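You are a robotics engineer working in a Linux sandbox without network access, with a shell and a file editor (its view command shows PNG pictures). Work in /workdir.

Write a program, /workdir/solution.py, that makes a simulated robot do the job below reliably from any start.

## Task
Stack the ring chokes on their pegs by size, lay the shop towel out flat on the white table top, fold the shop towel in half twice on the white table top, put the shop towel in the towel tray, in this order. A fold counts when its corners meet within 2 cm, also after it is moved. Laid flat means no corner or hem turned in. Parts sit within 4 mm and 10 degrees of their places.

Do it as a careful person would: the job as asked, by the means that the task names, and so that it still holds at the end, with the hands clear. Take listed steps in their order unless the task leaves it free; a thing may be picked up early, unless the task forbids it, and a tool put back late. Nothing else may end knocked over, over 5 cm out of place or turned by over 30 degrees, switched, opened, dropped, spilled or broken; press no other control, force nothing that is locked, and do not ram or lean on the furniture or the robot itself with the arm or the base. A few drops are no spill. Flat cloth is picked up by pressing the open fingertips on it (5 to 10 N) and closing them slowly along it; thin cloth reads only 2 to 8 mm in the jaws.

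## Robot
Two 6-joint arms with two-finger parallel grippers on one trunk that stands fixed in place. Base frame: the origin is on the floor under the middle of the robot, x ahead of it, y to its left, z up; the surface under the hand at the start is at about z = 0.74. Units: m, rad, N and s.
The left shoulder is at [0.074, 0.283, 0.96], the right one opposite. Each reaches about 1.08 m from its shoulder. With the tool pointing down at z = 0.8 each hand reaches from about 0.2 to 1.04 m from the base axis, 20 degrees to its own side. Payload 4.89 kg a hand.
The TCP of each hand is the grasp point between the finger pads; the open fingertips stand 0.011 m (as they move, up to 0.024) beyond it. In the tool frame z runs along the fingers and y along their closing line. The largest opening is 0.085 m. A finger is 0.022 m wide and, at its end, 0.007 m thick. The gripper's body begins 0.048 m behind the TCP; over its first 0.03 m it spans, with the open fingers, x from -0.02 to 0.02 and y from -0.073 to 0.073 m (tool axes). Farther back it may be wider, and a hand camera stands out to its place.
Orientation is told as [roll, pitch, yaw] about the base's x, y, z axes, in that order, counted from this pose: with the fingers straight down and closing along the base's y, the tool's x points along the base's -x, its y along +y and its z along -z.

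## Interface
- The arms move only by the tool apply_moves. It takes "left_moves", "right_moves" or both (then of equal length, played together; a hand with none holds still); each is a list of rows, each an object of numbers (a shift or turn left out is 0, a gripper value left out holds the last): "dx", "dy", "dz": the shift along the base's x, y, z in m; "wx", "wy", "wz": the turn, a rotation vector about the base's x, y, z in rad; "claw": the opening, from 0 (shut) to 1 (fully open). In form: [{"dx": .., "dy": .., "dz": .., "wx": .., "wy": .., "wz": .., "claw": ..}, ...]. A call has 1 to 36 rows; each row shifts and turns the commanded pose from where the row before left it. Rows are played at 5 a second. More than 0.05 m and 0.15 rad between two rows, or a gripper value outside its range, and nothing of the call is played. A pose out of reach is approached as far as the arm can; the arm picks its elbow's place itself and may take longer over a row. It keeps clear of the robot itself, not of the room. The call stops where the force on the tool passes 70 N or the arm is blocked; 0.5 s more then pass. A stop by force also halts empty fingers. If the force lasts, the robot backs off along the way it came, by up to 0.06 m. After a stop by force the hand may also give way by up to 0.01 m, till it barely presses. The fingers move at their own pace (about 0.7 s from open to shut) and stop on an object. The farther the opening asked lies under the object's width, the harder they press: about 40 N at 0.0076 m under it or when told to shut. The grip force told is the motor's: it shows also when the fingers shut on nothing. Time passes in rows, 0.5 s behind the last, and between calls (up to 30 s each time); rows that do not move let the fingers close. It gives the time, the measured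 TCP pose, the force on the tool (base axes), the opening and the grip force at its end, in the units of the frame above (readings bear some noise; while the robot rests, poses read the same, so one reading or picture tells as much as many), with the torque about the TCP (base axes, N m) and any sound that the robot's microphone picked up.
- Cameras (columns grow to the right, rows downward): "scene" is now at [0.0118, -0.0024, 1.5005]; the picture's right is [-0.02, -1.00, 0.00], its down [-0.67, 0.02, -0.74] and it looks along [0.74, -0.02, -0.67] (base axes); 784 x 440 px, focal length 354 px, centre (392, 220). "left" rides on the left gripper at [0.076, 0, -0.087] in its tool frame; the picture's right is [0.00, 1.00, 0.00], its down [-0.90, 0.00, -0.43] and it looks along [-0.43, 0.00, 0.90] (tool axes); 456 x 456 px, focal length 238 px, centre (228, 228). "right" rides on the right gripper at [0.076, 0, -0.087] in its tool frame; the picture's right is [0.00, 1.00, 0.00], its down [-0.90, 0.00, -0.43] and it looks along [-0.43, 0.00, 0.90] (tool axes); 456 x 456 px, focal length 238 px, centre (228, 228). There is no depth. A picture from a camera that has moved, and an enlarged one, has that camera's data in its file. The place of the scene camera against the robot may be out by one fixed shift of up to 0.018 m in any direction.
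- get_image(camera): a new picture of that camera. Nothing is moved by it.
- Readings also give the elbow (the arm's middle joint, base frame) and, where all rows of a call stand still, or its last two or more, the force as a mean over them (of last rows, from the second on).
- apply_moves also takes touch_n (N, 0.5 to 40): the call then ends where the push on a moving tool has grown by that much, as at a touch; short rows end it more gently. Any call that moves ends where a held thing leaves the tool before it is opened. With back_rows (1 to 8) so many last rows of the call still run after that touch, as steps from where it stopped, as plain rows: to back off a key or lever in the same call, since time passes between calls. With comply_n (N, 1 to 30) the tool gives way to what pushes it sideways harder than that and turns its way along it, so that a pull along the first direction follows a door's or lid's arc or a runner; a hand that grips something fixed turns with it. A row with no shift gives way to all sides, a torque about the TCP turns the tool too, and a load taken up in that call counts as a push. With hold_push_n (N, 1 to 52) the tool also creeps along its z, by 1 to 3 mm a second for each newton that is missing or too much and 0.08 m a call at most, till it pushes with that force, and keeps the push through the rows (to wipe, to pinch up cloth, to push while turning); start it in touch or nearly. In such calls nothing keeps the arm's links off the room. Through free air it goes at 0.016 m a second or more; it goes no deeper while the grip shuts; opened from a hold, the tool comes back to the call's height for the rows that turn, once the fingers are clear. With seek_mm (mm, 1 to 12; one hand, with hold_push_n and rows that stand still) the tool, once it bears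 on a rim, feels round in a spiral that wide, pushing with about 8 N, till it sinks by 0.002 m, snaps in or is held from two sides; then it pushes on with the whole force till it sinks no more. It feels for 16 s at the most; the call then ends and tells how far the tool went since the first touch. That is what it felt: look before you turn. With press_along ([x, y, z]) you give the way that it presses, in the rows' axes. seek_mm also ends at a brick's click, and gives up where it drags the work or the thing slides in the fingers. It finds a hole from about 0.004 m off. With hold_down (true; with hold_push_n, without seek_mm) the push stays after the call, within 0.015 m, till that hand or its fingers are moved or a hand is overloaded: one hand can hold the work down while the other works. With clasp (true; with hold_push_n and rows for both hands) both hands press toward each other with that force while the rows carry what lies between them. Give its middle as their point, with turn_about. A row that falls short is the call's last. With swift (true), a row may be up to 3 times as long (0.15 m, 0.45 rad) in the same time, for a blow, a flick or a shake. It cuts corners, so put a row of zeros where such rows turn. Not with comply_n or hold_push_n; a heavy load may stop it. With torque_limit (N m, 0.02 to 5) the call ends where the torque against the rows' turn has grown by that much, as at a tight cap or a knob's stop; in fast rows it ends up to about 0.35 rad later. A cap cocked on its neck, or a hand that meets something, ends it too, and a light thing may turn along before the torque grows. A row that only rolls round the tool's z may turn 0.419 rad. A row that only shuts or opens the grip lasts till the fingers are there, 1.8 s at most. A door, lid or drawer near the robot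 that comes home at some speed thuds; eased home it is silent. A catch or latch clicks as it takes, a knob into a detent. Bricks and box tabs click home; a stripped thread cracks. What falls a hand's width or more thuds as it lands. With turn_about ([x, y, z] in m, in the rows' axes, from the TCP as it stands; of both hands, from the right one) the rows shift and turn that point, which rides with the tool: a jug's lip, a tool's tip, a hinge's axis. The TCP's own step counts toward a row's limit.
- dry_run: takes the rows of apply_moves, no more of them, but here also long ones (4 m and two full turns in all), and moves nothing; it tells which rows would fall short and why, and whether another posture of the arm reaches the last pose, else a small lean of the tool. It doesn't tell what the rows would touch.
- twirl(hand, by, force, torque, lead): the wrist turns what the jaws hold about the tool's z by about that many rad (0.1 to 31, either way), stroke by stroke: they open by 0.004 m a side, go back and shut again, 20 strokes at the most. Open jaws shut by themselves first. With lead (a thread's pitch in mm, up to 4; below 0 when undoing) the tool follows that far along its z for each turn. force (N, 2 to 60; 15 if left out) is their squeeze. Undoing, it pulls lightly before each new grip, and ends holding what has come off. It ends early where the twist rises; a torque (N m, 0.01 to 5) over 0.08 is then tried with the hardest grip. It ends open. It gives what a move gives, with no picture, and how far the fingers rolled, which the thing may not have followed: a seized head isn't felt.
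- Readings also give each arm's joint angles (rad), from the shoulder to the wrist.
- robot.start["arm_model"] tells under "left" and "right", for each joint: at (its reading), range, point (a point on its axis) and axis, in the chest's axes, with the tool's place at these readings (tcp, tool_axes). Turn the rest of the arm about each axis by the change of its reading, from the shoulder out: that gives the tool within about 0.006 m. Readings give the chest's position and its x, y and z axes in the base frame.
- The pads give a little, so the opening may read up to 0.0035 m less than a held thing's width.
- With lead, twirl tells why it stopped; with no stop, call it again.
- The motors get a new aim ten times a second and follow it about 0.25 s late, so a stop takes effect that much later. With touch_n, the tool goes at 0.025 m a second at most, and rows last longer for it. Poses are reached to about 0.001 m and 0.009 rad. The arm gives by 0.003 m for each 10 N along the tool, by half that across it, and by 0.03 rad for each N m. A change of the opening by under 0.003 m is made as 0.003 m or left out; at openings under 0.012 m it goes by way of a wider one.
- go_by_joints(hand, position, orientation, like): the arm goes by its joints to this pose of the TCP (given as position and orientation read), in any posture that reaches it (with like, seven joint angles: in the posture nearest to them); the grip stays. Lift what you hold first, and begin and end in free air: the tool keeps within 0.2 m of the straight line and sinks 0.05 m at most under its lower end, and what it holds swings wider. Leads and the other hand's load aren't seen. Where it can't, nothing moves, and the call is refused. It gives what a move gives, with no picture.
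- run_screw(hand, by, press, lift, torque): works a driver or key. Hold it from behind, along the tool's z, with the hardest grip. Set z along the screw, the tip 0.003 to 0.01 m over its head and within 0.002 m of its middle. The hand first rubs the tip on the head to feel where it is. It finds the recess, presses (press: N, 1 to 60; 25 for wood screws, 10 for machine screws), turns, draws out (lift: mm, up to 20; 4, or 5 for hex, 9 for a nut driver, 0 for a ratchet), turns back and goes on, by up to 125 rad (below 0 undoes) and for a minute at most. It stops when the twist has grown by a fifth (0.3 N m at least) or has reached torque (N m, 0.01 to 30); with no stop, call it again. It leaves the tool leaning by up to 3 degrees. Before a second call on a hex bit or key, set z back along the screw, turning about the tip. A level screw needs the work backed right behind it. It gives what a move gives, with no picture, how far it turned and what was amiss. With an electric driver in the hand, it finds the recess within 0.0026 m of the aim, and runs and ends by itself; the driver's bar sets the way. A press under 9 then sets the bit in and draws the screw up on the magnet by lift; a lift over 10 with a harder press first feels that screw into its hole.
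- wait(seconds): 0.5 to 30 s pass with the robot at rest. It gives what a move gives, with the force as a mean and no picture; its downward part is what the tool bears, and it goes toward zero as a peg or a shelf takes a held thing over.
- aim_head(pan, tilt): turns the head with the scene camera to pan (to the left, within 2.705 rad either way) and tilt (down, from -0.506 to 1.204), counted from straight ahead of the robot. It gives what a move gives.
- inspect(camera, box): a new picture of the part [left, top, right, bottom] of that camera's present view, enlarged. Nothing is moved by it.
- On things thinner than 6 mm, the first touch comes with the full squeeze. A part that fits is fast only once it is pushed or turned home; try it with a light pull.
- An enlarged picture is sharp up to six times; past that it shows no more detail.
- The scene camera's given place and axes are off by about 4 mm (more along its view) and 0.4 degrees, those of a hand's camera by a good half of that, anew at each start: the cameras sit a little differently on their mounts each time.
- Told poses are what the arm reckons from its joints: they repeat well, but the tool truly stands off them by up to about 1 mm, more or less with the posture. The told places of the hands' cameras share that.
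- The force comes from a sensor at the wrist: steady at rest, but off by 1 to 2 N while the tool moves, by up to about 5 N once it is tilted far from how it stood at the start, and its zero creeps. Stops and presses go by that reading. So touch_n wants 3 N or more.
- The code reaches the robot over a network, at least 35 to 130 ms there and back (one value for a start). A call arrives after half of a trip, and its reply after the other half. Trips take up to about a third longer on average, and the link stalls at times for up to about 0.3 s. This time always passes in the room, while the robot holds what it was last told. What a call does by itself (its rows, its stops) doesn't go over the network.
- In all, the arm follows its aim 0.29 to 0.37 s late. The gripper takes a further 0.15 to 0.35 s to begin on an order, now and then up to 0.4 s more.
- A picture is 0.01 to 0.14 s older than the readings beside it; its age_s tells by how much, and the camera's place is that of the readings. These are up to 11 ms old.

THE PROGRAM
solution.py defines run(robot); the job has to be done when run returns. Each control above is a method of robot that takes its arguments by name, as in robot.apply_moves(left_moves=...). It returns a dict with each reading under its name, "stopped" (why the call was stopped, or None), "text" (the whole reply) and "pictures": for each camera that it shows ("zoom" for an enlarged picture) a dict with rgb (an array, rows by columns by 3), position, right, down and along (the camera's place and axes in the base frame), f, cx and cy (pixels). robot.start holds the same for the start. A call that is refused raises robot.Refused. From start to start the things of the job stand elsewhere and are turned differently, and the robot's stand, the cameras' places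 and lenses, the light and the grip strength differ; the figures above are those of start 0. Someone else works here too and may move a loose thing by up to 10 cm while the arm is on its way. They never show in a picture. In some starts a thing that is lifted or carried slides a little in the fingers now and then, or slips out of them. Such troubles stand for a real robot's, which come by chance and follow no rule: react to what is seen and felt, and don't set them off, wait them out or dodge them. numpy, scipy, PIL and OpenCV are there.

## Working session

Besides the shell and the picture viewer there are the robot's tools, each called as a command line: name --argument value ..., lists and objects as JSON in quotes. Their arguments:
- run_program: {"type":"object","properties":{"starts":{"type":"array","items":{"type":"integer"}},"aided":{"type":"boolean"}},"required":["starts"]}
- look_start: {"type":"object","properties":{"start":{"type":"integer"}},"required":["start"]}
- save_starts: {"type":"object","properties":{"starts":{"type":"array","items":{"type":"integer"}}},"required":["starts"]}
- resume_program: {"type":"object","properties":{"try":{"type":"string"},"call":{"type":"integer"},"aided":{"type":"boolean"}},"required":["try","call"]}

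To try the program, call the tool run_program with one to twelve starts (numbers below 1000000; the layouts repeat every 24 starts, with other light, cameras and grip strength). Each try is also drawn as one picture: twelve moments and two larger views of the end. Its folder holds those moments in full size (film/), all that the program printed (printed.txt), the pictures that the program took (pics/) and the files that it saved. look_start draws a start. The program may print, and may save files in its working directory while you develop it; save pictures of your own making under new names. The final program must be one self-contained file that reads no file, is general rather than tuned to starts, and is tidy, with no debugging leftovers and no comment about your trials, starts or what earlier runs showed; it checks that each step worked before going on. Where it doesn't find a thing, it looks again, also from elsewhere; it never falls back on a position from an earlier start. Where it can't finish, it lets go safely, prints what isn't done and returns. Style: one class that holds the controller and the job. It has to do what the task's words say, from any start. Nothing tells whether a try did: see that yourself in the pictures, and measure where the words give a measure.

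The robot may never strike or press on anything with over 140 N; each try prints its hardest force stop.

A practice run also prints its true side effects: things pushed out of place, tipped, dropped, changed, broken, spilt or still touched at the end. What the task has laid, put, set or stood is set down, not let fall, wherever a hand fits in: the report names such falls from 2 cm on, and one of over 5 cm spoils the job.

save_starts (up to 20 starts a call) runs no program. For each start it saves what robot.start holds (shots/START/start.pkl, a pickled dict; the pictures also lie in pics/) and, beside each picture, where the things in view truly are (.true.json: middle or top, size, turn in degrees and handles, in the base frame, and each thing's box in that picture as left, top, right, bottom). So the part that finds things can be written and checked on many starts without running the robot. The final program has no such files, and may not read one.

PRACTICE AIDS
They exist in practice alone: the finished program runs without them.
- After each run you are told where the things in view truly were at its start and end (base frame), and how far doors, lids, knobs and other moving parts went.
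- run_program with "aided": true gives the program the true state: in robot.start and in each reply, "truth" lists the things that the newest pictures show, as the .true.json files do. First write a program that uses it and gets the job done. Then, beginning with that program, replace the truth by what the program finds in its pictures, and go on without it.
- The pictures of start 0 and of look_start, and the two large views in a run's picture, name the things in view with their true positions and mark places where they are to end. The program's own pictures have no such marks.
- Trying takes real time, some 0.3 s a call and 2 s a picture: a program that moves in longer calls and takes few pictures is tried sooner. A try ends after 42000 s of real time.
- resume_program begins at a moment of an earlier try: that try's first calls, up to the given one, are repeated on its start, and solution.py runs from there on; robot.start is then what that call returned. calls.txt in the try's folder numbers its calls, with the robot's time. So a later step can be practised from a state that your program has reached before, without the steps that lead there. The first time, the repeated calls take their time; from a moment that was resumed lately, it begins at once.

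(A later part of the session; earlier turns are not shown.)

```bash
cd /workdir && cat dev/p_rings.py
```

```text
    # ---------------------------------------------------------------- finding chokes and pegs

    @staticmethod
    def choke_outline(pic, centre, size):
        """The pixels of the outer outline of a level choke."""
        tube = CHOKE_HEIGHT[size] / 2
        out = np.c_[heading(np.linspace(0, 2 * np.pi, 48, endpoint=False)).T, np.zeros(48)]
        core = centre + (CHOKE_RADIUS[size] - tube) * out
        sight = core - pic.position
        slope = np.arctan2((sight * out).sum(axis=1), -sight[:, 2])
        return project(pic, core + tube * (np.cos(slope)[:, None] * out + np.outer(np.sin(slope), [0, 0, 1])))

    def fit_choke(self, pic, centre, size, search=0.006):
        """Shift a level choke till its outline lies on the edge of its colour in a picture."""
        centre = np.array(centre, float)
        scale = pic.f / ((centre - pic.position) @ pic.axes[2])
        tinted = morph(pic.colours[..., 0] + pic.colours[..., 1] > 0.34, cv2.MORPH_CLOSE, max(1, 0.0012 * scale))
        for reach in np.maximum((search, search / 2, 0.002), 2.5 / scale):
            outline = self.choke_outline(pic, centre, size)
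            normals = (np.roll(outline, 1, axis=0) - np.roll(outline, -1, axis=0))[:, ::-1] * (1, -1)
            normals /= np.linalg.norm(normals, axis=1, keepdims=True)
            normals *= np.sign((normals[0] * (outline[0] - outline.mean(axis=0))).sum())
            steps = np.linspace(-reach, reach, 25) * scale
            profile = read(tinted, outline[:, None] + normals[:, None] * steps[:, None])
            profile = np.maximum.accumulate(profile[:, ::-1], axis=1)
            good = (profile[:, 0] < 0.2) & (profile[:, -1] > 0.8)
            if good.sum() < 10:
                return SimpleNamespace(centre=centre, size=size, quality=0.0)
            offsets = (profile[good].mean(axis=1) - 0.5) * 2 * reach
            slopes = [((self.choke_outline(pic, centre + 1e-4 * axis, size) - outline) * normals).sum(axis=1)
                      for axis in np.eye(3)[:2]]
            design = np.c_[np.transpose(slopes)[good] / (1e-4 * scale), np.ones(good.sum())]
            weights = np.ones(len(offsets))
            for _ in range(5):
                change = np.linalg.lstsq(np.vstack([design * weights[:, None], np.eye(3) * 0.3]),
                                         np.r_[offsets * weights, 0, 0, 0], rcond=None)[0]
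                weights = 1 / np.hypot(1, (offsets - design @ change) / 0.0005)
            centre[:2] += change[:2]
        fitting = np.abs(offsets - design @ change) < max(0.0008, 0.7 / scale)
        return SimpleNamespace(centre=centre, size=size, swell=change[2],
                               quality=fitting.sum() / len(outline) * (abs(change[2]) < 0.0022))

    def find_chokes(self, pic, view):
        """The chokes that lie loose in a top view. One that is partly hidden has a low quality."""
        copper = morph(morph(is_copper(view.colours), cv2.MORPH_CLOSE, 0.003 / view.cell),
                       cv2.MORPH_OPEN, 0.002 / view.cell)
        depth = ndimage.distance_transform_edt(ndimage.binary_fill_holes(copper)) * view.cell
        chokes = []
        while depth.max() > 0.0055:
            spot = view.xy[np.unravel_index(ndimage.gaussian_filter(depth, 1).argmax(), depth.shape)]
            fits = [self.fit_choke(pic, np.r_[spot, self.table_z + height / 2], size)
                    for size, height in enumerate(CHOKE_HEIGHT)]
            choke = max(fits, key=lambda fit: fit.quality)
            if choke.quality < 0.3:
                choke.centre[:2] = spot
            depth[np.linalg.norm(view.xy - spot, axis=-1) < CHOKE_RADIUS[choke.size] + 0.008] = 0
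            if not self.on_peg(pic, choke.centre):
                chokes.append(choke)
        return chokes

    def on_peg(self, pic, point):
        """Whether a point of a picture is in line with one of the pegs."""
        heights = np.linspace(self.table_z + BOARD_THICKNESS, self.table_z + 0.075, 12)
        line = on_level(pic, project(pic, point), heights[:, None])[:, :2]
        return any(np.linalg.norm(line - peg.xy, axis=1).min() < CHOKE_RADIUS[size]
                   for size, peg in enumerate(self.pegs or []))

    def calibrate(self, scene_pic):
        """Correct the places of all three cameras from their pictures of the same chokes."""
        chokes = [choke for choke in self.find_chokes(scene_pic, self.overview) if choke.quality > 0.4]
        if len(chokes) < 3:
            return
        spots = np.array([choke.centre for choke in chokes])
        middle = spots[:, :2].mean(axis=0)
        pics = [("scene", scene_pic)]
        for hand, shift, height, yaw in (("left", (-0.08, 0.0), 0.20, 0.0), ("left", (0, 0.12), 0.18, -1.5),
                                         ("left", (0.03, 0.03), 0.11, 1.5), ("left", (0, -0.1), 0.16, 1.5),
                                         ("right", (-0.06, -0.12), 0.20, 0.0), ("right", (0, -0.12), 0.15, 1.5)):
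            goal = self.within_reach(hand, np.r_[middle + shift, self.table_z + height, yaw, 0, 0])
            self.park([other for other in HANDS if other != hand])
            self.travel({hand: goal}, opening=FULL_OPENING)
            pics.append((hand, self.look(hand, spots)))
        self.park(["right"])
        sightings = []
        for camera, pic in pics:
            view = self.table_view(pic, middle, 0.3, self.table_z + 0.008, 0.0015)
            for found in self.find_chokes(pic, view):
                index = np.linalg.norm(spots - found.centre, axis=1).argmin()
                if found.quality > 0.6 and found.size == chokes[index].size and gap(found.centre, spots[index]) < 0.04:
                    sightings.append((camera, pic.told, project(pic, found.centre), index))
        cameras = list(self.mount)
        spread = np.array([[0.012 if camera == "scene" else 0.003] * 3 + [0.006] * 3 for camera in cameras])

        def misfit(values):
            mounts, shifts = values[:18].reshape(3, 6), values[18:].reshape(-1, 2)
            errors = [(mounts / spread).ravel(), shifts.ravel() / 0.05]
            for camera, told, pixel, index in sightings:
                seen = on_level(self.mounted(told, mounts[cameras.index(camera)]), pixel, spots[index, 2])
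                errors.append((seen[:2] - spots[index, :2] - shifts[index]) / (0.001 if camera == "scene" else 0.0004))
            return np.concatenate(errors)

        solved = optimize.least_squares(misfit, np.zeros(18 + 2 * len(spots)), loss="soft_l1", x_scale=0.003)
        self.mount = dict(zip(cameras, solved.x[:18].reshape(3, 6)))

    def find_board(self, pic):
        """The peg board's middle and rough pegs, from the tips that stand out against the table."""
        view = self.table_view(pic, self.table.mean(axis=0), np.ptp(self.table, axis=0) / 2,
                               self.table_z + BOARD_THICKNESS, 0.001)
        parts = blobs(morph(is_wood(view.colours), cv2.MORPH_CLOSE, 2), 8000)
        if not parts:
            return None
        wood = ndimage.binary_fill_holes(parts[0])
        body = morph(wood, cv2.MORPH_OPEN, 18)
        corners = cv2.boxPoints(cv2.minAreaRect(view.xy[body].astype(np.float32))).astype(float)
        along = unit(max(corners[1] - corners[0], corners[2] - corners[1], key=np.linalg.norm))
        across = left_of(along) * np.sign(left_of(along) @ (corners[0] - pic.position[:2]))
        middle = corners.mean(axis=0)
        tips = wood & ((view.xy - middle) @ across > ((corners - middle) @ across).max() + 0.002)
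        sight = middle - pic.position[:2]
        middle = middle + across * BOARD_THICKNESS / 2 * (sight @ across) / (pic.position[2] - self.table_z)
        pegs = []
        for tip in blobs(tips, 15)[:3]:
            sight = unit(view.xy[tip].mean(axis=0) - pic.position[:2])
            xy = pic.position[:2] + sight * ((middle - pic.position[:2]) @ across) / (sight @ across)
            pegs.append(SimpleNamespace(xy=xy, radius=np.ptp(view.xy[tip] @ left_of(sight)) / 2, count=0))
        if len(pegs) < 3:
            return None
        half = np.abs((corners - middle) @ np.transpose([across, left_of(across)])).mean(axis=0)
        return SimpleNamespace(middle=middle, across=across, half=half), sorted(pegs, key=lambda peg: peg.radius)

    def sight_peg(self, pic, peg):
        """A peg's tip against the table: the upright plane it stands in, its radius and its top."""
        sight, cell = unit(peg.xy - pic.position[:2]), 0.00025
        sides, heights = np.arange(-140, 141) * cell, self.table_z + np.arange(120, 420) * cell
        points = np.zeros((len(heights), len(sides), 3))
        points[..., :2], points[..., 2] = peg.xy + np.outer(sides, left_of(sight)), heights[:, None]
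        colours = read(pic.colours, project(pic, points))
        wood, bare = colours[..., 1] > 0.16, is_table(colours, 0.1)
        runs, _ = ndimage.label(wood, [[0, 0, 0], [1, 1, 1], [0, 0, 0]])
        slices = np.array([(heights[row.start], sides[run].mean(), (run.stop - run.start) * cell / 2)
                           for row, run in ndimage.find_objects(runs)
                           if 8 < run.stop - run.start < 110 and 12 <= run.start and run.stop < len(sides) - 12
                           and bare[row, run.start - 12:run.start - 8].all() and bare[row, run.stop + 8:run.stop + 12].all()
                           and abs(sides[run].mean()) < 0.02 and not is_copper(colours[row, run]).all()])
        if len(slices) < 24:
            return None
        slices = slices[np.abs(slices[:, 1] - np.median(slices[:, 1])) < 0.002]
        end = slices[:, 0].max(initial=0)
        slices = slices[slices[:, 0] > end - 0.025]
        if len(slices) < 24:
            return None
        radius = np.percentile(slices[:, 2], 70)
        side = np.median(slices[np.abs(slices[:, 2] - radius) < 0.001, 1])
        if not bare[np.abs(heights - end - 0.003).argmin(), np.abs(sides - side).argmin()]:
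            return None
        xy = peg.xy + side * left_of(sight)
        top = end - radius * (pic.position[2] - end) / gap(xy, pic.position[:2])
        return SimpleNamespace(normal=left_of(sight), xy=xy, radius=radius, top=top)

    def find_pegs(self):
        """Find the board from afar, then each peg from several sides; the thinnest comes first."""
        found = self.find_board(self.survey())
        if found:
            found = self.find_board(self.look_around("scene", found[0].middle, 0.16)) or found
        for y in np.linspace(self.table[1, 1] - 0.2, self.table[0, 1] + 0.2, 4):
            if not found:
                hand = "left" if y > -0.1 else "right"
                self.park()
                self.travel({hand: pose_at((self.table[0, 0] + 0.1, y, self.table_z + 0.2), 0, (0.4, 0))})
                found = self.find_board(self.look_around(hand, (self.table[:, 0].mean(), y), 0.3))
        if not found:
            raise RuntimeError("the peg board was not found")
        self.park(["right"])
        self.board, pegs = found
        for peg in pegs:
            self.measure_peg(peg)
        self.pegs = sorted(pegs, key=lambda peg: peg.radius)

    def measure_peg(self, peg):
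        pics = []
        for angle in (0.6, 0.0, -0.6, -0.3, 0.3, 0.8, -0.8):
            yaw = bearing(self.board.across) + angle
            pose = np.r_[peg.xy - 0.075 * heading(yaw), self.table_z + 0.14, yaw, 0.6 * heading(yaw)]
            self.travel({"left": pose}, opening=FULL_OPENING)
            pics.append(self.look_around("left", peg.xy, 0.05, self.table_z + 0.05))
            if len(pics) >= 3 and self.place_peg(peg, pics):
                return
        raise RuntimeError("the pegs could not be measured")

    def place_peg(self, peg, pics):
        for _ in range(2):
            seen = [sighting for sighting in (self.sight_peg(pic, peg) for pic in pics) if sighting]
            normals = np.array([sighting.normal for sighting in seen])
            if len(seen) < 3 or np.linalg.svd(normals)[1].min() < 0.4:
                return False
            offsets = np.array([sighting.normal @ sighting.xy for sighting in seen])
            peg.xy = np.linalg.lstsq(normals, offsets, rcond=None)[0]
            peg.radius = np.median([sighting.radius for sighting in seen])
            peg.top = np.median([sighting.top for sighting in seen])
        return np.median(np.abs(normals @ peg.xy - offsets)) < 0.001

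    # ---------------------------------------------------------------- stacking

    def room_for_fingers(self, choke, yaw, others, from_cloth):
        """The least gap between the hand, open around a choke, and what stands near it."""
        def spots(widths, depths):
            return np.array([choke.centre[:2] + side * width * left_of(heading(yaw)) + depth * heading(yaw)
                             for side in (-1, 1) for width in widths for depth in depths])

        tips = spots(CHOKE_RADIUS[choke.size] + np.array([0.002, 0.009, 0.017]), (-0.011, 0, 0.011))
        body = np.vstack([spots((0, 0.035, 0.073), (-0.02, 0.02)), spots((0.02,), (-0.06, -0.09))])
        over_board = (tips - self.board.middle) @ np.transpose([self.board.across, left_of(self.board.across)])
        gaps = [(np.abs(over_board) - self.board.half).max(axis=1).min(),
                cell_values(self.overview, from_cloth, tips).min()]
        gaps += [np.linalg.norm(tips - other.centre[:2], axis=1).min() - CHOKE_RADIUS[other.size] for other in others]
        gaps += [np.linalg.norm(body - peg.xy, axis=1).min() - (CHOKE_RADIUS[size] if peg.count else peg.radius)
                 for size, peg in enumerate(self.pegs)]
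        return min(gaps)

    def grasp_pose(self, centre, size, yaw):
        """The pose whose pads shut on a choke's middle, leaned about the closing line if it is far."""
        beyond = tip_length(2 * CHOKE_RADIUS[size]) - CHOKE_HEIGHT[size] / 2 + 0.0015
        away = heading(yaw) * np.sign(heading(yaw) @ self.outward("left", centre))
        for angle in np.arange(0, 0.8, 0.04):
            pose = pose_at(centre, yaw, angle * away, beyond - 0.011 * np.tan(angle))
            if self.spare_reach("left", pose + (0, 0, 0.03, 0, 0, 0)) > 0.002:
                return pose
        return None

    def plan_grasp(self, choke, others):
        """The best way to take a choke, with the room that it leaves the fingers."""
        from_cloth = ndimage.distance_transform_edt(~cloth_mask(self.overview)) * self.overview.cell - 0.004
        plans = []
        for yaw in np.radians(np.arange(-120, 121, 10)):
            pose = self.grasp_pose(choke.centre, choke.size, yaw)
            if pose is not None:
                room = self.room_for_fingers(choke, yaw, others, from_cloth)
                cost = 0.02 * np.hypot(*pose[4:]) + 0.0005 * abs(yaw - np.pi / 2) - min(room, 0.012)
                plans.append(SimpleNamespace(choke=choke, pose=pose, room=room, cost=cost))
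        return min(plans, key=lambda plan: plan.cost, default=None)

    def pick_choke(self, plan):
        """Look at a choke from close by and take it; returns its middle in the hand's axes, or None."""
        size, centre = plan.choke.size, plan.choke.centre
        width = 2 * CHOKE_RADIUS[size]
        self.travel({"left": self.within_reach("left", plan.pose + (0, 0, 0.085, 0, 0, 0))},
                    opening=width + np.clip(2 * plan.room + 0.004, 0.008, 0.016), height=0.085)
        seen = self.fit_choke(self.look_around("left", centre, 0.05), centre, size, search=0.008)
        print("  hover", np.round((seen.centre - centre) * 1000, 1), round(seen.quality, 2), self.vs_truth(seen.centre))  # DEV
        if seen.quality < 0.35:
            return None
        pose = plan.pose + np.r_[seen.centre - centre, 0, 0, 0]
        self.move({"left": [pose + (0, 0, 0.028, 0, 0, 0)]})
        self.settle_at("left", pose + (0, 0, 0.028, 0, 0, 0))
        self.move({"left": [pose]}, step=0.005, touch_n=5)
        if self.pose("left")[2] > pose[2] + 0.003:
            print("  blocked", self.pose("left") - pose)  # DEV
            return None
        self.grip(["left"], 0)
        pose = self.pose("left")
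        print("  width", self.opening("left"), self.now["left_grasp_force"], np.round((pose - plan.pose)[:3] * 1000, 1))  # DEV
        if abs(self.opening("left") - width) > 0.004:
            self.grip(["left"], width + 0.012)
            return None
        return turn_of(pose).inv().apply(seen.centre - pose[:3]) * (1, 0, 1)

    def holds_choke(self, size):
        return abs(self.opening("left") - 2 * CHOKE_RADIUS[size]) < 0.005

    @staticmethod
    def carrying(grasp, held, centre, yaw):
        """The pose with another yaw that has a held choke level at some place."""
        pose = np.r_[centre, yaw, Rotation.from_rotvec([0, 0, yaw - grasp[3]]).apply(np.r_[grasp[4:], 0])[:2]]
        pose[:3] -= turn_of(pose).apply(held)
        return pose

    def set_choke_down(self, size, grasp, held):
        """Put a held choke on a free spot of the table, to be taken anew."""
        spot = self.free_spot("left", self.board.middle - 0.16 * self.board.across, 0.06)
        self.travel({"left": self.carrying(grasp, held, np.r_[spot, self.table_z + 0.04], grasp[3])})
        self.move({"left": [self.shifted("left", (0, 0, -0.05))]}, step=0.005, touch_n=4)
        self.grip(["left"], 2 * CHOKE_RADIUS[size] + 0.014)

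    def thread_choke(self, size, over, held):
        """Lower a held choke from over its peg onto the stack; tells whether it came to rest there."""
        peg, height = self.pegs[size], CHOKE_HEIGHT[size]
        seat = self.table_z + BOARD_THICKNESS + (peg.count + 0.5) * height - turn_of(over).apply(held)[2]
        for attempt in range(3):
            if attempt:
                self.play({"left": [{}, {}]}, hold_push_n=6, seek_mm=4, press_along=DOWN)
                print("  seek", self.now["text"].split(chr(10))[0][:250], self.now["stopped"], self.pose("left")[2] - seat)  # DEV
            if self.pose("left")[2] > seat + 0.001:
                self.move({"left": [self.shifted("left", (0, 0, seat - 0.004 - self.pose("left")[2]))]},
                          step=0.005, touch_n=4)
            print("  thread", np.round((self.pose("left")[2] - seat) * 1000, 1), self.force("left"), np.round((self.pose("left") - over)[:2] * 1000, 1))  # DEV
            if not self.holds_choke(size):
                return False
            if self.pose("left")[2] < seat + 0.003:
                peg.xy = peg.xy + np.clip((self.pose("left") - over)[:2] / 2, -0.001, 0.001)
                return True
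        return False

    def stack_choke(self, plan):
        """Take one choke to its peg; tells whether it is on."""
        size, peg = plan.choke.size, self.pegs[plan.choke.size]
        held = self.pick_choke(plan)
        if held is None:
            return False
        grasp = self.pose("left")
        clear = max(other.top for other in self.pegs) + CHOKE_HEIGHT[size] / 2 + 0.008
        yaws = bearing(self.board.across) + np.array([-1, 1]) * np.pi / 2
        yaw = min(yaws, key=lambda yaw: abs(yaw - grasp[3]))
        before = np.r_[peg.xy - 0.11 * self.board.across, clear]
        self.travel({"left": self.carrying(grasp, held, before, yaw)}, height=0.08)
        if not self.holds_choke(size):
            print("  LOST")  # DEV
            return False
        over = self.carrying(grasp, held, np.r_[peg.xy, clear], yaw)
        if self.spare_reach("left", over) < 0 or np.hypot(*grasp[4:]) > 0.35:
            self.set_choke_down(size, grasp, held)
            return False
        self.move({"left": [over, over - (0, 0, clear - peg.top - CHOKE_HEIGHT[size] / 2 - 0.004, 0, 0, 0)]}, rest=2)
        self.settle_at("left", np.r_[over[:2], self.pose("left")[2], over[3:]])
        threaded = self.thread_choke(size, over, held)
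        if threaded:
            self.grip(["left"], 2 * CHOKE_RADIUS[size] + 0.012)
            peg.count += 1
        self.move({"left": [np.r_[self.pose("left")[:2], over[2:]]]})
        if not threaded and self.holds_choke(size):
            self.set_choke_down(size, grasp, held)
        return threaded

    def slide(self, spot, shift, above=0.0):
        """Press shut fingertips on what lies at a spot, if it is so high, and slide it along."""
        yaw = (bearing(shift) + np.pi) % np.pi - np.pi / 2
        poses = {hand: self.within_reach(hand, pose_at(np.r_[spot, self.table_z + 0.04], yaw)) for hand in HANDS}
        hand = min(HANDS, key=lambda hand: np.inf if poses[hand] is None else np.hypot(*poses[hand][4:]))
        self.park([other for other in HANDS if other != hand])
        self.travel({hand: poses[hand]}, opening=0)
        self.move({hand: [self.shifted(hand, (0, 0, -0.045))]}, step=0.004, touch_n=4)
        if self.tip(hand)[2] > self.table_z + above - 0.002:
            self.move({hand: [self.shifted(hand, np.r_[shift, 0])]}, step=0.006, hold_push_n=4, press_along=DOWN)

    def free_choke(self, choke):
        """Draw the towel off a choke that it crowds, or slide a hemmed-in choke into the open."""
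        view, spot = self.overview, choke.centre[:2]
        distance = np.linalg.norm(view.xy - spot, axis=-1)
        cloth = cloth_mask(view)
        print("free", spot)  # DEV
        if (cloth & (distance < CHOKE_RADIUS[choke.size] + 0.015)).any():
            depth = ndimage.distance_transform_edt(cloth) * (distance < 0.065)
            on_cloth = view.xy[np.unravel_index(depth.argmax(), depth.shape)]
            self.slide(on_cloth, 0.06 * unit(on_cloth - spot))
            return
        own = (distance < CHOKE_RADIUS[choke.size] + 0.012) & morph(is_copper(view.colours), cv2.MORPH_DILATE, 3)
        room = ndimage.distance_transform_edt(morph(is_table(view.colours, 0.1) | own, cv2.MORPH_CLOSE, 2))
        way = max(heading(np.arange(0, 2 * np.pi, np.pi / 8)).T,
                  key=lambda way: cell_values(view, room, spot + np.outer((0.015, 0.03, 0.05), way)).sum())
        self.slide(spot, 0.05 * way, above=0.008)

    def loose_chokes(self):
        """The chokes off the pegs, as the head sees them or else a hand that looks behind the stacks."""
        chokes = self.find_chokes(self.survey(), self.overview)
        if chokes:
            return chokes
        behind = self.board.middle + 0.08 * self.board.across
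        self.travel({"left": self.within_reach("left", np.r_[behind, self.table_z + 0.2, 0, 0, 0])},
                    opening=FULL_OPENING)
        pic = self.look_around("left", behind, 0.16)
        return self.find_chokes(pic, self.table_view(pic, behind, 0.16, self.table_z + 0.008, 0.002))

    def stack_chokes(self):
        """Stack loose chokes till no more are seen; those that the stacks would hide go first."""
        for _ in range(12):
            chokes = self.loose_chokes()
            print("survey", [(c.size, round(c.quality, 2), self.vs_truth(c.centre)) for c in chokes])  # DEV
            if not chokes:
                return
            while chokes:
                plans = [self.plan_grasp(choke, [other for other in chokes if other is not choke])
                         for choke in chokes if choke.quality > 0.4]
                plans = [plan for plan in plans if plan and plan.room > 0]
                if not plans:
                    self.free_choke(chokes[0])
                    break
                plan = min(plans, key=lambda plan: plan.cost - 0.05 * plan.pose[:2] @ self.board.across)
                chokes = [choke for choke in chokes if choke is not plan.choke]
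                print("choke", plan.choke.size, np.round(plan.pose, 3), round(plan.room, 3), self.now["t"])  # DEV
                if not self.stack_choke(plan):
                    break
        raise RuntimeError("not all ring chokes are on their pegs")
```

```bash
cd /workdir && cat runs/018_start5/log.txt | cut -c1-260; ls runs/018_start5 runs/018_start5/pics | head -80
```

```text
{'spin': 0, 'over3': 0.032, 'rise1': 0.012, 'rise2': 0.012}
  felt 0.5903 0.5913 [ 0.1 -2.6  1. ]
edge 0.59125 [ 0.799 -0.535] [0.151 0.129] t85 n43  201.4306299686432
  shape [ -93. -118. -113. -122.] 0.464 [9. 0. 1. 1.] 34 open 0.45 true-seen [[-14,-24,0],[-3,-5,0],[-16,-1,2],[-15,-14,0]]
  ends [ 677.    4.  691. -211.] open 0.45 true-seen [[-13,-24,0],[-2,-5,0],[-17,-1,2],[-15,-15,0]]
  press t96 n49 l:w0.0 [712,3,742] lean0.01 r:w0.0 [726,-205,742] lean0.01 [4.7, 4.3]
  slid t99 n50 l:w0.0 [611,46,742] lean0.01 r:w0.0 [612,-161,742] lean0.00 None
  ends [ 583.   49.  570. -154.] open 0.47 true-seen [[-15,-23,0],[14,-15,-1],[-9,8,0],[-26,-39,0]]
  press t111 n56 l:w0.0 [618,44,742] lean0.00 r:w0.0 [605,-156,742] lean0.00 [5.6, 5.0]
  slid t112 n57 l:w0.0 [612,46,742] lean0.00 r:w0.0 [611,-154,742] lean0.00 None
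  ends [ 572.   47.  574. -156.] open 0.47 true-seen [[-13,-25,-4],[8,-13,0],[-9,9,0],[-24,-41,0]]
  take t128 n64 l:w3.2 [594,47,748] lean0.95 r:w2.1 [593,-156,748] lean0.95 open 0.47 maxgap 422 [[571,43,737],[590,-189,741],[914,-203,741],[913,-46,741]]
  taut 0.3844 2.6 -0.1
  laid t153 n73 l:w2.7 [968,80,749] lean0.21 r:w2.1 [967,-302,745] lean0.00 open 0.89 maxgap 527 [[963,73,767],[967,-330,765],[641,-344,742],[647,27,743]]
  shape [  55. -108.   71. -103.] 0.933 [ 6.  3.  3. 10.] 23 open 0.92 true-seen [[7,-33,2],[-3,-2,0],[1,-3,0],[1,-31,8]]
  press t169 n80 l:w0.0 [659,42,746] lean0.42 r:w0.0 [972,-304,744] lean0.27 [4.8, 5.1]
  slid t177 n81 l:w0.0 [990,-8,745] lean0.43 r:w0.0 [629,-303,744] lean0.28 None
  ends [ 604.  -11.  614. -316.] open 0.92 true-seen [[0,1,0],[-2,-2,0],[-32,-6,7],[-47,-11,3]]
  press t190 n87 l:w0.0 [639,-10,741] lean0.00 r:w0.0 [648,-315,742] lean0.00 [4.9, 3.5]
  slid t192 n88 l:w0.0 [611,50,742] lean0.01 r:w0.0 [612,-256,742] lean0.01 None
  ends [ 578.   48.  572. -257.] open 0.92 true-seen [[0,2,0],[3,-4,-9],[-32,-5,6],[-49,-8,3]]
  take t207 n95 l:w2.1 [593,49,748] lean0.95 r:w2.1 [594,-257,748] lean0.95 open 0.92 maxgap 541 [[962,-313,747],[575,-280,732],[580,70,741],[949,35,744]]
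  taut 0.3202 1.8 0.0
  laid t226 n103 l:w2.1 [1032,80,753] lean0.51 r:w2.1 [1032,-240,750] lean0.27 open 0.97 maxgap 577 [[589,-272,741],[1027,-261,766],[1031,99,757],[590,80,744]]
  shape [2. 3. 4. 1.] 1.02 [5. 2. 0. 3.] 16 open 1.0 true-seen [[0,1,3],[-5,-1,0],[-4,-3,5],[2,-1,0]]
FLAT t234 n107  open 1.0 maxgap 589 [[589,-272,741],[1050,-261,746],[1051,93,741],[590,80,744]]
  ends [ 590.   60.  592. -251.] open 1.0 true-seen [[-2,1,3],[-5,-1,0],[-4,-3,5],[1,-1,0]]
  press t242 n111 l:w0.0 [626,60,741] lean0.00 r:w0.0 [627,-251,741] lean0.00 [5.2, 3.2]
  slid t244 n112 l:w0.0 [612,60,741] lean0.01 r:w0.0 [612,-251,741] lean0.01 None
  ends [ 580.   59.  573. -246.] open 1.0 true-seen [[-5,0,3],[1,-5,-6],[-5,-4,5],[2,-1,0]]
  take t259 n119 l:w2.1 [594,59,748] lean0.95 r:w2.1 [594,-246,747] lean0.95 open 1.0 maxgap 588 [[574,-271,735],[1035,-263,746],[1037,91,741],[576,79,744]]
  plan [ 455.  467.  998.   70. 1011. -239.  581.   79.  573. -266. 1040. -259. 1035.   92.   -1.]
  over t264 n121 l:w2.1 [998,69,754] lean0.36 r:w2.1 [1011,-238,753] lean0.18 open 0.52 maxgap 353 [[1007,-261,773],[1039,-261,747],[1037,91,741],[995,87,761]]
F1 t273 n125  open 0.52 maxgap 352 [[1043,-261,746],[1040,-261,744],[1037,91,741],[1019,88,743]] top 0.758
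  press t281 n128 l:w0.0 [841,61,744] lean0.21 r:w0.0 [1005,-224,743] lean0.18 [5.4, 4.7]
  slid t289 n129 l:w0.0 [932,-9,743] lean0.21 r:w0.0 [641,-164,744] lean0.18 None
T1 t294 n134  open 0.52 maxgap 354 [[605,-201,745],[605,-199,743],[959,-205,741],[956,-186,743]] top 0.758
  ends [ 611.    4.  602. -179.] open 0.52 true-seen [[-9,-223,2],[-2,0,2],[3,-4,0],[-28,-213,2]]
  press t302 n138 l:w0.0 [647,2,742] lean0.00 r:w0.0 [637,-181,743] lean0.01 [4.3, 5.1]
  slid t304 n139 l:w0.0 [612,49,742] lean0.00 r:w0.0 [613,-133,742] lean0.01 None
  ends [ 569.   50.  572. -133.] open 0.53 true-seen [[5,-224,-3],[2,-1,-3],[3,-3,0],[-27,-214,2]]
  take t320 n146 l:w2.7 [594,50,748] lean0.95 r:w2.7 [593,-133,748] lean0.96 open 0.53 maxgap 349 [[576,-156,739],[577,-154,738],[925,-156,741],[922,-137,743]]
  plan [ 347.  347.  891.   53.  891. -134.  572.   70.  575. -153.  922. -153.  949.   77.   -1.]
  over t324 n148 l:w2.7 [890,54,754] lean0.00 r:w2.7 [890,-134,754] lean0.00 open 0.27 maxgap 38 [[891,-154,771],[889,-153,770],[926,-155,741],[923,-137,743]]
F2 t332 n152  open 0.27 maxgap 19 [[920,-155,743],[916,-152,745],[926,-156,741],[922,-137,743]] top 0.776
  press t341 n155 r:w85.3 [844,-38,731] lean0.00 [4.4]
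  slid t345 n156 r:w85.3 [701,70,730] lean0.01 None
T2 t351 n159  open 0.27 maxgap 19 [[788,-39,743],[784,-37,745],[794,-40,741],[789,-22,743]] top 0.776
  ends [607. 158. 614. -37.] open 0.27 true-seen [[174,-200,2],[166,20,4],[0,-1,2],[-1,-214,2]]
  press t360 n163 l:w0.0 [654,159,743] lean0.00 r:w0.0 [661,-35,744] lean0.00 [4.8, 4.9]
  slid t362 n164 l:w0.0 [608,157,743] lean0.00 r:w0.0 [609,-37,744] lean0.00 None
  ends [552. 150. 558. -36.] open 0.27 true-seen [[183,-198,2],[170,12,4],[-1,-1,2],[-7,-214,2]]
  press t375 n170 l:w0.0 [599,152,743] lean0.01 r:w0.0 [604,-34,744] lean0.00 [3.6, 4.9]
  slid t376 n171 l:w0.0 [608,150,743] lean0.00 r:w0.0 [607,-35,744] lean0.00 None
  ends [561. 152. 562. -37.] open 0.26 true-seen [[175,-205,2],[168,9,4],[-1,-1,2],[-13,-213,2]]
  tray [ 797. -541.  151.  130.  -19.] [0.793, -0.542, 0.757] -91.0
  tray [ 797. -218.  151.  132.    0.] [0.794, -0.22, 0.744] -91.0
  take t408 n183 l:w4.4 [593,153,748] lean0.95 r:w4.8 [592,-37,748] lean0.95 open 0.26 maxgap 19 [[739,-50,743],[734,-48,745],[744,-51,741],[741,-32,743]]
  hang t417 n187 l:w4.0 [913,-121,961] lean0.58 r:w4.4 [913,-314,961] lean0.56 open 0.07 maxgap 20 [[915,-323,812],[917,-322,824],[911,-326,806],[918,-307,809]]
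  over t423 n189 l:w4.0 [756,-122,759] lean0.41 r:w4.4 [756,-314,759] lean0.41 open 0.21 maxgap 19 [[876,-330,746],[872,-330,748],[869,-328,745],[873,-311,745]]
IN t431 n193  open 0.27 maxgap 20 [[879,-326,746],[875,-326,748],[871,-324,745],[874,-307,745]] top 0.764
  tray [ 797. -218.  151.  132.    0.] [0.794, -0.22, 0.744] -91.0
  tray [ 872. -534.  128.   80.    0.] [0.797, -0.535, 0.757] -90.0
END t447 n199  open 0.27 maxgap 20 [[884,-640,746],[879,-640,748],[876,-639,745],[879,-621,745]] top 0.764
end 446.8 3452.1496257781982 199
runs/018_start5:
calls.txt
film
film.png
log.txt
pics
printed.txt
solution.py

runs/018_start5/pics:
000_left.json
000_left.png
000_right.json
000_right.png
000_scene.json
000_scene.png
004_scene.json
004_scene.png
005_zoom.json
005_zoom.png
007_zoom.json
007_zoom.png
010_zoom.json
010_zoom.png
013_zoom.json
013_zoom.png
015_zoom.json
015_zoom.png
019_zoom.json
019_zoom.png
022_zoom.json
022_zoom.png
024_zoom.json
024_zoom.png
048_zoom.json
048_zoom.png
049_zoom.json
049_zoom.png
050_zoom.json
050_zoom.png
057_zoom.json
057_zoom.png
058_zoom.json
058_zoom.png
059_zoom.json
059_zoom.png
068_zoom.json
068_zoom.png
077_zoom.json
077_zoom.png
094_zoom.json
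094_zoom.png
099_zoom.json
099_zoom.png
107_zoom.json
107_zoom.png
116_zoom.json
116_zoom.png
130_zoom.json
130_zoom.png
135_zoom.json
135_zoom.png
136_zoom.json
136_zoom.png
144_zoom.json
144_zoom.png
151_zoom.json
151_zoom.png
155_zoom.json
155_zoom.png
164_zoom.json
164_zoom.png
165_zoom.json
165_zoom.png
166_zoom.json
166_zoom.png
167_zoom.json
167_zoom.png
174_zoom.json
174_zoom.png
```

```bash
cd /workdir && for s in 0 1 2 3 4 6 7 8 9 15 17; do echo "== $s $(head -1 runs/018_start$s/log.txt)"; awk '/^FLAT t/{p=1} p&&/^(FLAT|  take|  plan|  over|F1)/{print} /^F1/{exit}' runs/018_start$s/log.txt | sed 's/lean//g; s/maxgap [0-9]* //' | cut -c1-200; done
```

```text
== 0 {'spin': 1}
FLAT t224 n101  open 1.0 [[586,-272,741],[1045,-259,748],[1048,94,741],[589,79,745]]
  take t249 n113 l:w1.9 [592,55,748] 0.95 r:w1.9 [593,-249,748] 0.95 open 1.0 [[576,-273,738],[1035,-253,748],[1032,100,741],[573,77,745]]
  plan [ 455.  465.  997.   73. 1007. -235.  576.   76.  575. -269. 1039. -256. 1031.   97.    1.]
  over t254 n115 l:w1.9 [997,73,754] 0.35 r:w1.9 [1007,-236,751] 0.18 open 0.53 [[1004,-259,764],[1035,-254,748],[1039,98,741],[995,93,761]]
F1 t263 n119  open 0.53 [[1026,-259,744],[1035,-254,747],[1039,98,741],[1017,92,743]] top 0.761
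== 1 {'spin': 0, 'over3': 0.026}
FLAT t217 n102  open 1.0 [[632,-311,741],[1088,-275,745],[1075,74,741],[617,40,745]]
  take t242 n114 l:w2.1 [594,47,748] 0.95 r:w2.1 [594,-259,748] 0.95 open 1.0 [[579,-283,740],[1040,-260,744],[1033,92,741],[574,68,745]]
  plan [ 455.  461.  998.   68. 1004. -242.  579.   67.  581. -279. 1041. -259. 1033.   91.   -1.]
  over t247 n116 l:w2.1 [998,69,754] 0.36 r:w2.1 [1004,-241,751] 0.18 open 0.53 [[1002,-265,758],[1036,-262,743],[1045,90,741],[995,88,760]]
F1 t256 n120  open 0.53 [[1021,-263,753],[1036,-261,744],[1045,90,741],[1018,87,743]] top 0.763
== 2 {'spin': 1, 'flip': 1, 'rise1': 0.012, 'rise2': 0.012}
FLAT t257 n114  open 1.0 [[590,-269,741],[1050,-257,745],[1050,96,741],[591,82,746]]
  take t296 n133 l:w2.0 [594,60,747] 0.95 r:w2.0 [593,-240,749] 0.95 open 1.0 [[575,-268,736],[1036,-258,745],[1034,97,741],[574,80,745]]
  plan [ 451.  461.  995.   72. 1004. -231.  579.   79.  574. -259. 1036. -253. 1030.   96.   -1.]
  over t302 n135 l:w2.0 [994,72,753] 0.32 r:w1.6 [1003,-231,750] 0.18 open 0.53 [[1007,-260,763],[1034,-258,746],[1038,95,741],[994,84,758]]
F1 t310 n139  open 0.53 [[1025,-259,744],[1034,-258,745],[1038,95,741],[1007,87,743]] top 0.759
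== 3 {'spin': 0, 'over3': 0.026, 'flip': 1, 'rise2': 0.012}
FLAT t225 n104  open 1.0 [[589,-277,741],[1049,-254,743],[1043,99,741],[586,74,746]]
  take t249 n116 l:w2.1 [593,52,748] 0.95 r:w1.5 [594,-256,748] 0.95 open 1.0 [[578,-277,739],[1039,-251,743],[1030,103,741],[571,73,746]]
  plan [ 456.  460.  998.   74. 1004. -238.  573.   73.  574. -275. 1034. -255. 1028.   98.    4.]
  over t254 n118 l:w2.1 [998,74,754] 0.36 r:w1.5 [1003,-237,751] 0.18 open 0.51 [[1001,-258,761],[1029,-251,744],[1042,102,741],[990,90,776]]
F1 t263 n122  open 0.52 [[1050,-247,742],[1029,-250,741],[1055,101,741],[1051,105,742]] top 0.759
== 4 {'spin': 1, 'over3': 0.02, 'rise2': 0.02}
FLAT t212 n99  open 1.0 [[603,-287,741],[1060,-258,742],[1051,95,741],[591,64,744]]
  take t236 n111 l:w1.9 [594,48,747] 0.95 r:w1.9 [593,-258,748] 0.95 open 1.0 [[576,-279,738],[1036,-265,741],[1037,89,741],[576,70,744]]
  plan [ 457.  460. 1000.   66. 1003. -243.  581.   68.  579. -278. 1038. -262. 1037.   89.   -2.]
  over t241 n113 l:w1.9 [1000,66,755] 0.35 r:w1.9 [1002,-244,751] 0.15 open 0.53 [[1001,-265,763],[1032,-266,741],[1049,85,741],[998,86,760]]
F1 t250 n117  open 0.53 [[1021,-267,743],[1032,-266,741],[1049,85,741],[1021,85,743]] top 0.762
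== 6 {'spin': 1, 'over3': 0.02, 'stroke': 0.02, 'rise2': 0.012}
FLAT t234 n107  open 1.0 [[609,-296,741],[1065,-263,744],[1051,88,741],[592,55,745]]
  take t258 n119 l:w2.0 [593,46,748] 0.95 r:w1.6 [593,-253,749] 0.95 open 1.0 [[578,-282,739],[1037,-265,744],[1033,87,741],[573,70,745]]
  plan [ 461.  456. 1004.   64.  999. -238.  569.   65.  580. -273. 1036. -258. 1030.   88.   -1.]
  over t263 n121 l:w2.0 [1003,65,754] 0.39 r:w1.6 [998,-238,750] 0.15 open 0.52 [[1004,-266,759],[1031,-265,744],[1047,84,741],[996,85,771]]
F1 t272 n125  open 0.53 [[1016,-267,743],[1031,-265,744],[1047,84,741],[1023,86,742]] top 0.763
== 7 {'spin': 0, 'over3': 0.022, 'stroke': 0.02}
FLAT t222 n99  open 1.0 [[588,-276,741],[1049,-257,745],[1046,95,741],[587,75,745]]
  take t246 n111 l:w2.2 [593,53,748] 0.95 r:w1.4 [594,-256,748] 0.95 open 1.0 [[576,-275,739],[1037,-257,745],[1034,97,741],[574,75,745]]
  plan [ 461.  470. 1003.   70. 1014. -243.  576.   75.  574. -276. 1044. -263. 1036.   94.    1.]
  over t252 n113 l:w2.2 [1003,69,754] 0.39 r:w1.4 [1014,-243,751] 0.21 open 0.52 [[1011,-262,765],[1037,-257,746],[1040,95,741],[1000,88,760]]
F1 t260 n117  open 0.52 [[1033,-262,744],[1038,-257,745],[1040,95,741],[1023,88,743]] top 0.758
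== 8 {'spin': 1, 'deep': 0.006, 'rise2': 0.012}
FLAT t235 n109  open 1.0 [[591,-275,741],[1048,-258,750],[1051,93,741],[591,75,744]]
  take t284 n135 l:w2.1 [596,54,748] 0.95 r:w1.6 [597,-249,748] 0.95 open 1.0 [[576,-276,737],[1032,-255,750],[1030,97,741],[572,72,752]]
  plan [ 448.  464.  994.   75. 1010. -231.  582.   73.  577. -269. 1041. -251. 1029.   98.   -2.]
  over t290 n137 l:w2.1 [993,75,754] 0.33 r:w1.6 [1009,-231,751] 0.21 open 0.52 [[1015,-256,760],[1026,-254,750],[1044,94,741],[985,89,776]]
F1 t299 n141  open 0.52 [[1027,-257,749],[1027,-255,748],[1044,94,741],[1028,91,743]] top 0.759
== 9 {'spin': 0, 'over3': 0.026, 'deep': 0.006, 'rise2': 0.02}
FLAT t227 n102  open 1.0 [[589,-274,741],[1046,-260,747],[1052,91,741],[592,76,745]]
  take t264 n121 l:w2.0 [596,55,749] 0.95 r:w2.0 [596,-250,748] 0.95 open 1.0 [[575,-274,736],[1031,-259,747],[1034,92,741],[575,75,746]]
  plan [ 454.  462. 1000.   70. 1008. -239.  579.   75.  575. -270. 1037. -258. 1033.   92.   -1.]
  over t270 n123 l:w2.0 [1000,70,754] 0.36 r:w2.0 [1009,-240,751] 0.18 open 0.53 [[1007,-263,763],[1031,-259,747],[1041,91,741],[998,87,758]]
F1 t279 n127  open 0.53 [[1028,-263,746],[1031,-259,747],[1041,91,741],[1019,86,743]] top 0.759
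== 15    ! 24 stopped in row 4 (left hand): the held thing left the tool; the commanded pose is now the measured one
FLAT t242 n112  open 1.0 [[587,-223,741],[1046,-206,746],[1045,148,741],[586,128,745]]
  take t266 n124 l:w1.6 [593,107,748] 0.95 r:w1.6 [593,-201,748] 0.95 open 1.0 [[577,-222,738],[1036,-205,746],[1033,150,741],[573,127,745]]
  plan [ 462.  468. 1004.  127. 1011. -188.  575.  127.  574. -221. 1043. -207. 1036.  150.    2.]
  over t272 n126 l:w1.6 [1003,127,753] 0.30 r:w1.6 [1011,-188,753] 0.24 open 0.52 [[1008,-208,765],[1034,-205,747],[1038,149,741],[999,145,766]]
F1 t280 n130  open 0.52 [[1033,-207,745],[1035,-205,745],[1038,149,741],[1022,146,743]] top 0.758
== 17    ! 24 stopped in row 8 (left hand): the held thing left the tool; the commanded pose is now the measured one
FLAT t234 n107  open 1.0 [[590,-218,741],[1049,-204,746],[1049,149,741],[589,134,745]]
  take t272 n126 l:w2.0 [593,113,748] 0.96 r:w2.0 [594,-193,748] 0.95 open 1.0 [[577,-218,737],[1034,-204,747],[1033,151,741],[573,133,747]]
  plan [ 454.  461.  996.  130. 1005. -183.  579.  133.  579. -214. 1040. -202. 1033.  151.   -1.]
  over t277 n128 l:w2.0 [996,130,751] 0.24 r:w2.0 [1004,-182,752] 0.21 open 0.54 [[1002,-207,760],[1033,-204,747],[1038,150,741],[993,148,763]]
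F1 t286 n132  open 0.54 [[1025,-204,745],[1033,-204,746],[1038,150,741],[1014,149,743]] top 0.76
```

```bash
cd /workdir && cat dev/sc.py dev/seq.py dev/off.py; cat runs/018_start5/calls.txt | cut -c1-120 | sed -n 100,135p
```

```text
# sc.py out run starts first n H : scene zooms only, from the towel stage on; one row block per start
import sys,glob,cv2,json,numpy as np
out,run=sys.argv[1:3]; a,b=[int(v) for v in sys.argv[4].split(':')]; H=int(sys.argv[5]); n=int(sys.argv[6]); W=int(H*1.3); T=[]
for s in sys.argv[3].split(','):
    F=[f for f in sorted(glob.glob(f'runs/{run}_start{s}/pics/*zoom.png'),key=lambda f:int(f.split('/')[-1].split('_')[0])) if json.load(open(f[:-4]+'.json'))['position'][2]>1.4]
    f=[json.load(open(x[:-4]+'.json'))['f'] for x in F]
    k=next(i for i in range(2,len(F)) if f[i]>f[1]*1.3 and f[i-1]<f[1]*1.3 and (i>3 or True) and all(v>f[1]*1.3 for v in f[i:i+2]))+1
    F=F[k:]
    for i in range(a,b):
        if not -len(F)<=i<len(F): continue
        im=cv2.imread(F[i]); h,w=im.shape[:2]
        if w>h*1.3: c=int((w-h*1.3)/2); im=im[:,c:w-c]
        im=cv2.resize(im,(W,H),interpolation=cv2.INTER_AREA); im=np.clip(im*(190/np.percentile(im,90)),0,255).astype(np.uint8)
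        cv2.putText(im,f'{s}:{i}',(4,16),0,.5,(255,0,0),1); T.append(im)
    while len(T)%n: T.append(np.zeros((H,W,3),np.uint8))
cv2.imwrite(out,np.vstack([np.hstack(T[i:i+n]) for i in range(0,len(T),n)]))
# seq.py out run start first last H ncols : grid of zoom pictures
import sys,glob,cv2,numpy as np
out,run,s=sys.argv[1:4]; F=sorted(glob.glob(f'runs/{run}_start{s}/pics/*zoom.png'))
I=[]
for p in sys.argv[4].split(','):
    if ':' in p: a,b=p.split(':'); I+=list(range(int(a),int(b) if b else len(F)))
    else: I.append(int(p))
H=int(sys.argv[5]); n=int(sys.argv[6]); W=int(H*1.3); T=[]
for i in I:
    if i>=len(F): continue
    im=cv2.imread(F[i]); h,w=im.shape[:2]
    if w>h*1.3: c=int((w-h*1.3)/2); im=im[:,c:w-c]
    k=H/h; im=cv2.resize(im,(min(W,int(im.shape[1]*k)),H),interpolation=cv2.INTER_AREA); im=np.clip(im*1.4,0,255).astype(np.uint8)
    im=np.pad(im,((0,0),(0,W-im.shape[1]),(0,0))); cv2.putText(im,f'{s}:{i}',(4,16),0,.5,(0,255,255),1); T.append(im)
while len(T)%n: T.append(np.zeros_like(T[0]))
cv2.imwrite(out,np.vstack([np.hstack(T[i:i+n]) for i in range(0,len(T),n)]))
import pickle, json, glob, numpy as np, cv2, types, sys
src=''.join(open(f'/workdir/dev/{p}.py').read() for p in('p_head','p_core','p_rings','p_towel') if glob.glob(f'/workdir/dev/{p}.py'))
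exec(compile(src,'sol','exec'))
np.set_printoptions(precision=4,suppress=True,linewidth=160)
def told(f):
    c=json.load(open(f[:-4]+'.json')); c={k:(np.array(v) if isinstance(v,list) else v) for k,v in c.items()}; c['rgb']=cv2.imread(f)[...,::-1].copy(); return c
def job(s):
    return Job(types.SimpleNamespace(start=pickle.load(open(f'/workdir/shots/{s%24}/start.pkl','rb'))))
100 215.2 s apply_moves
101 219.2 s apply_moves
102 225.6 s apply_moves
103 225.7 s inspect
104 227.1 s apply_moves
105 230.0 s apply_moves
106 234.4 s apply_moves
107 234.4 s inspect
108 234.7 s inspect
109 238.7 s apply_moves
110 240.2 s apply_moves
111 242.1 s apply_moves
112 243.7 s apply_moves
113 245.0 s apply_moves
114 248.4 s apply_moves
115 248.4 s inspect
116 252.6 s apply_moves
117 255.7 s apply_moves
118 257.7 s apply_moves
119 258.7 s apply_moves
120 264.4 s apply_moves
121 264.5 s inspect
122 265.9 s apply_moves
123 268.4 s apply_moves
124 272.6 s apply_moves
125 272.7 s inspect
126 277.4 s apply_moves
127 279.0 s apply_moves
128 281.0 s apply_moves
129 288.7 s apply_moves
130 290.1 s apply_moves
131 294.2 s apply_moves
132 294.3 s inspect
133 294.5 s inspect
134 294.7 s inspect
135 294.9 s inspect
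```

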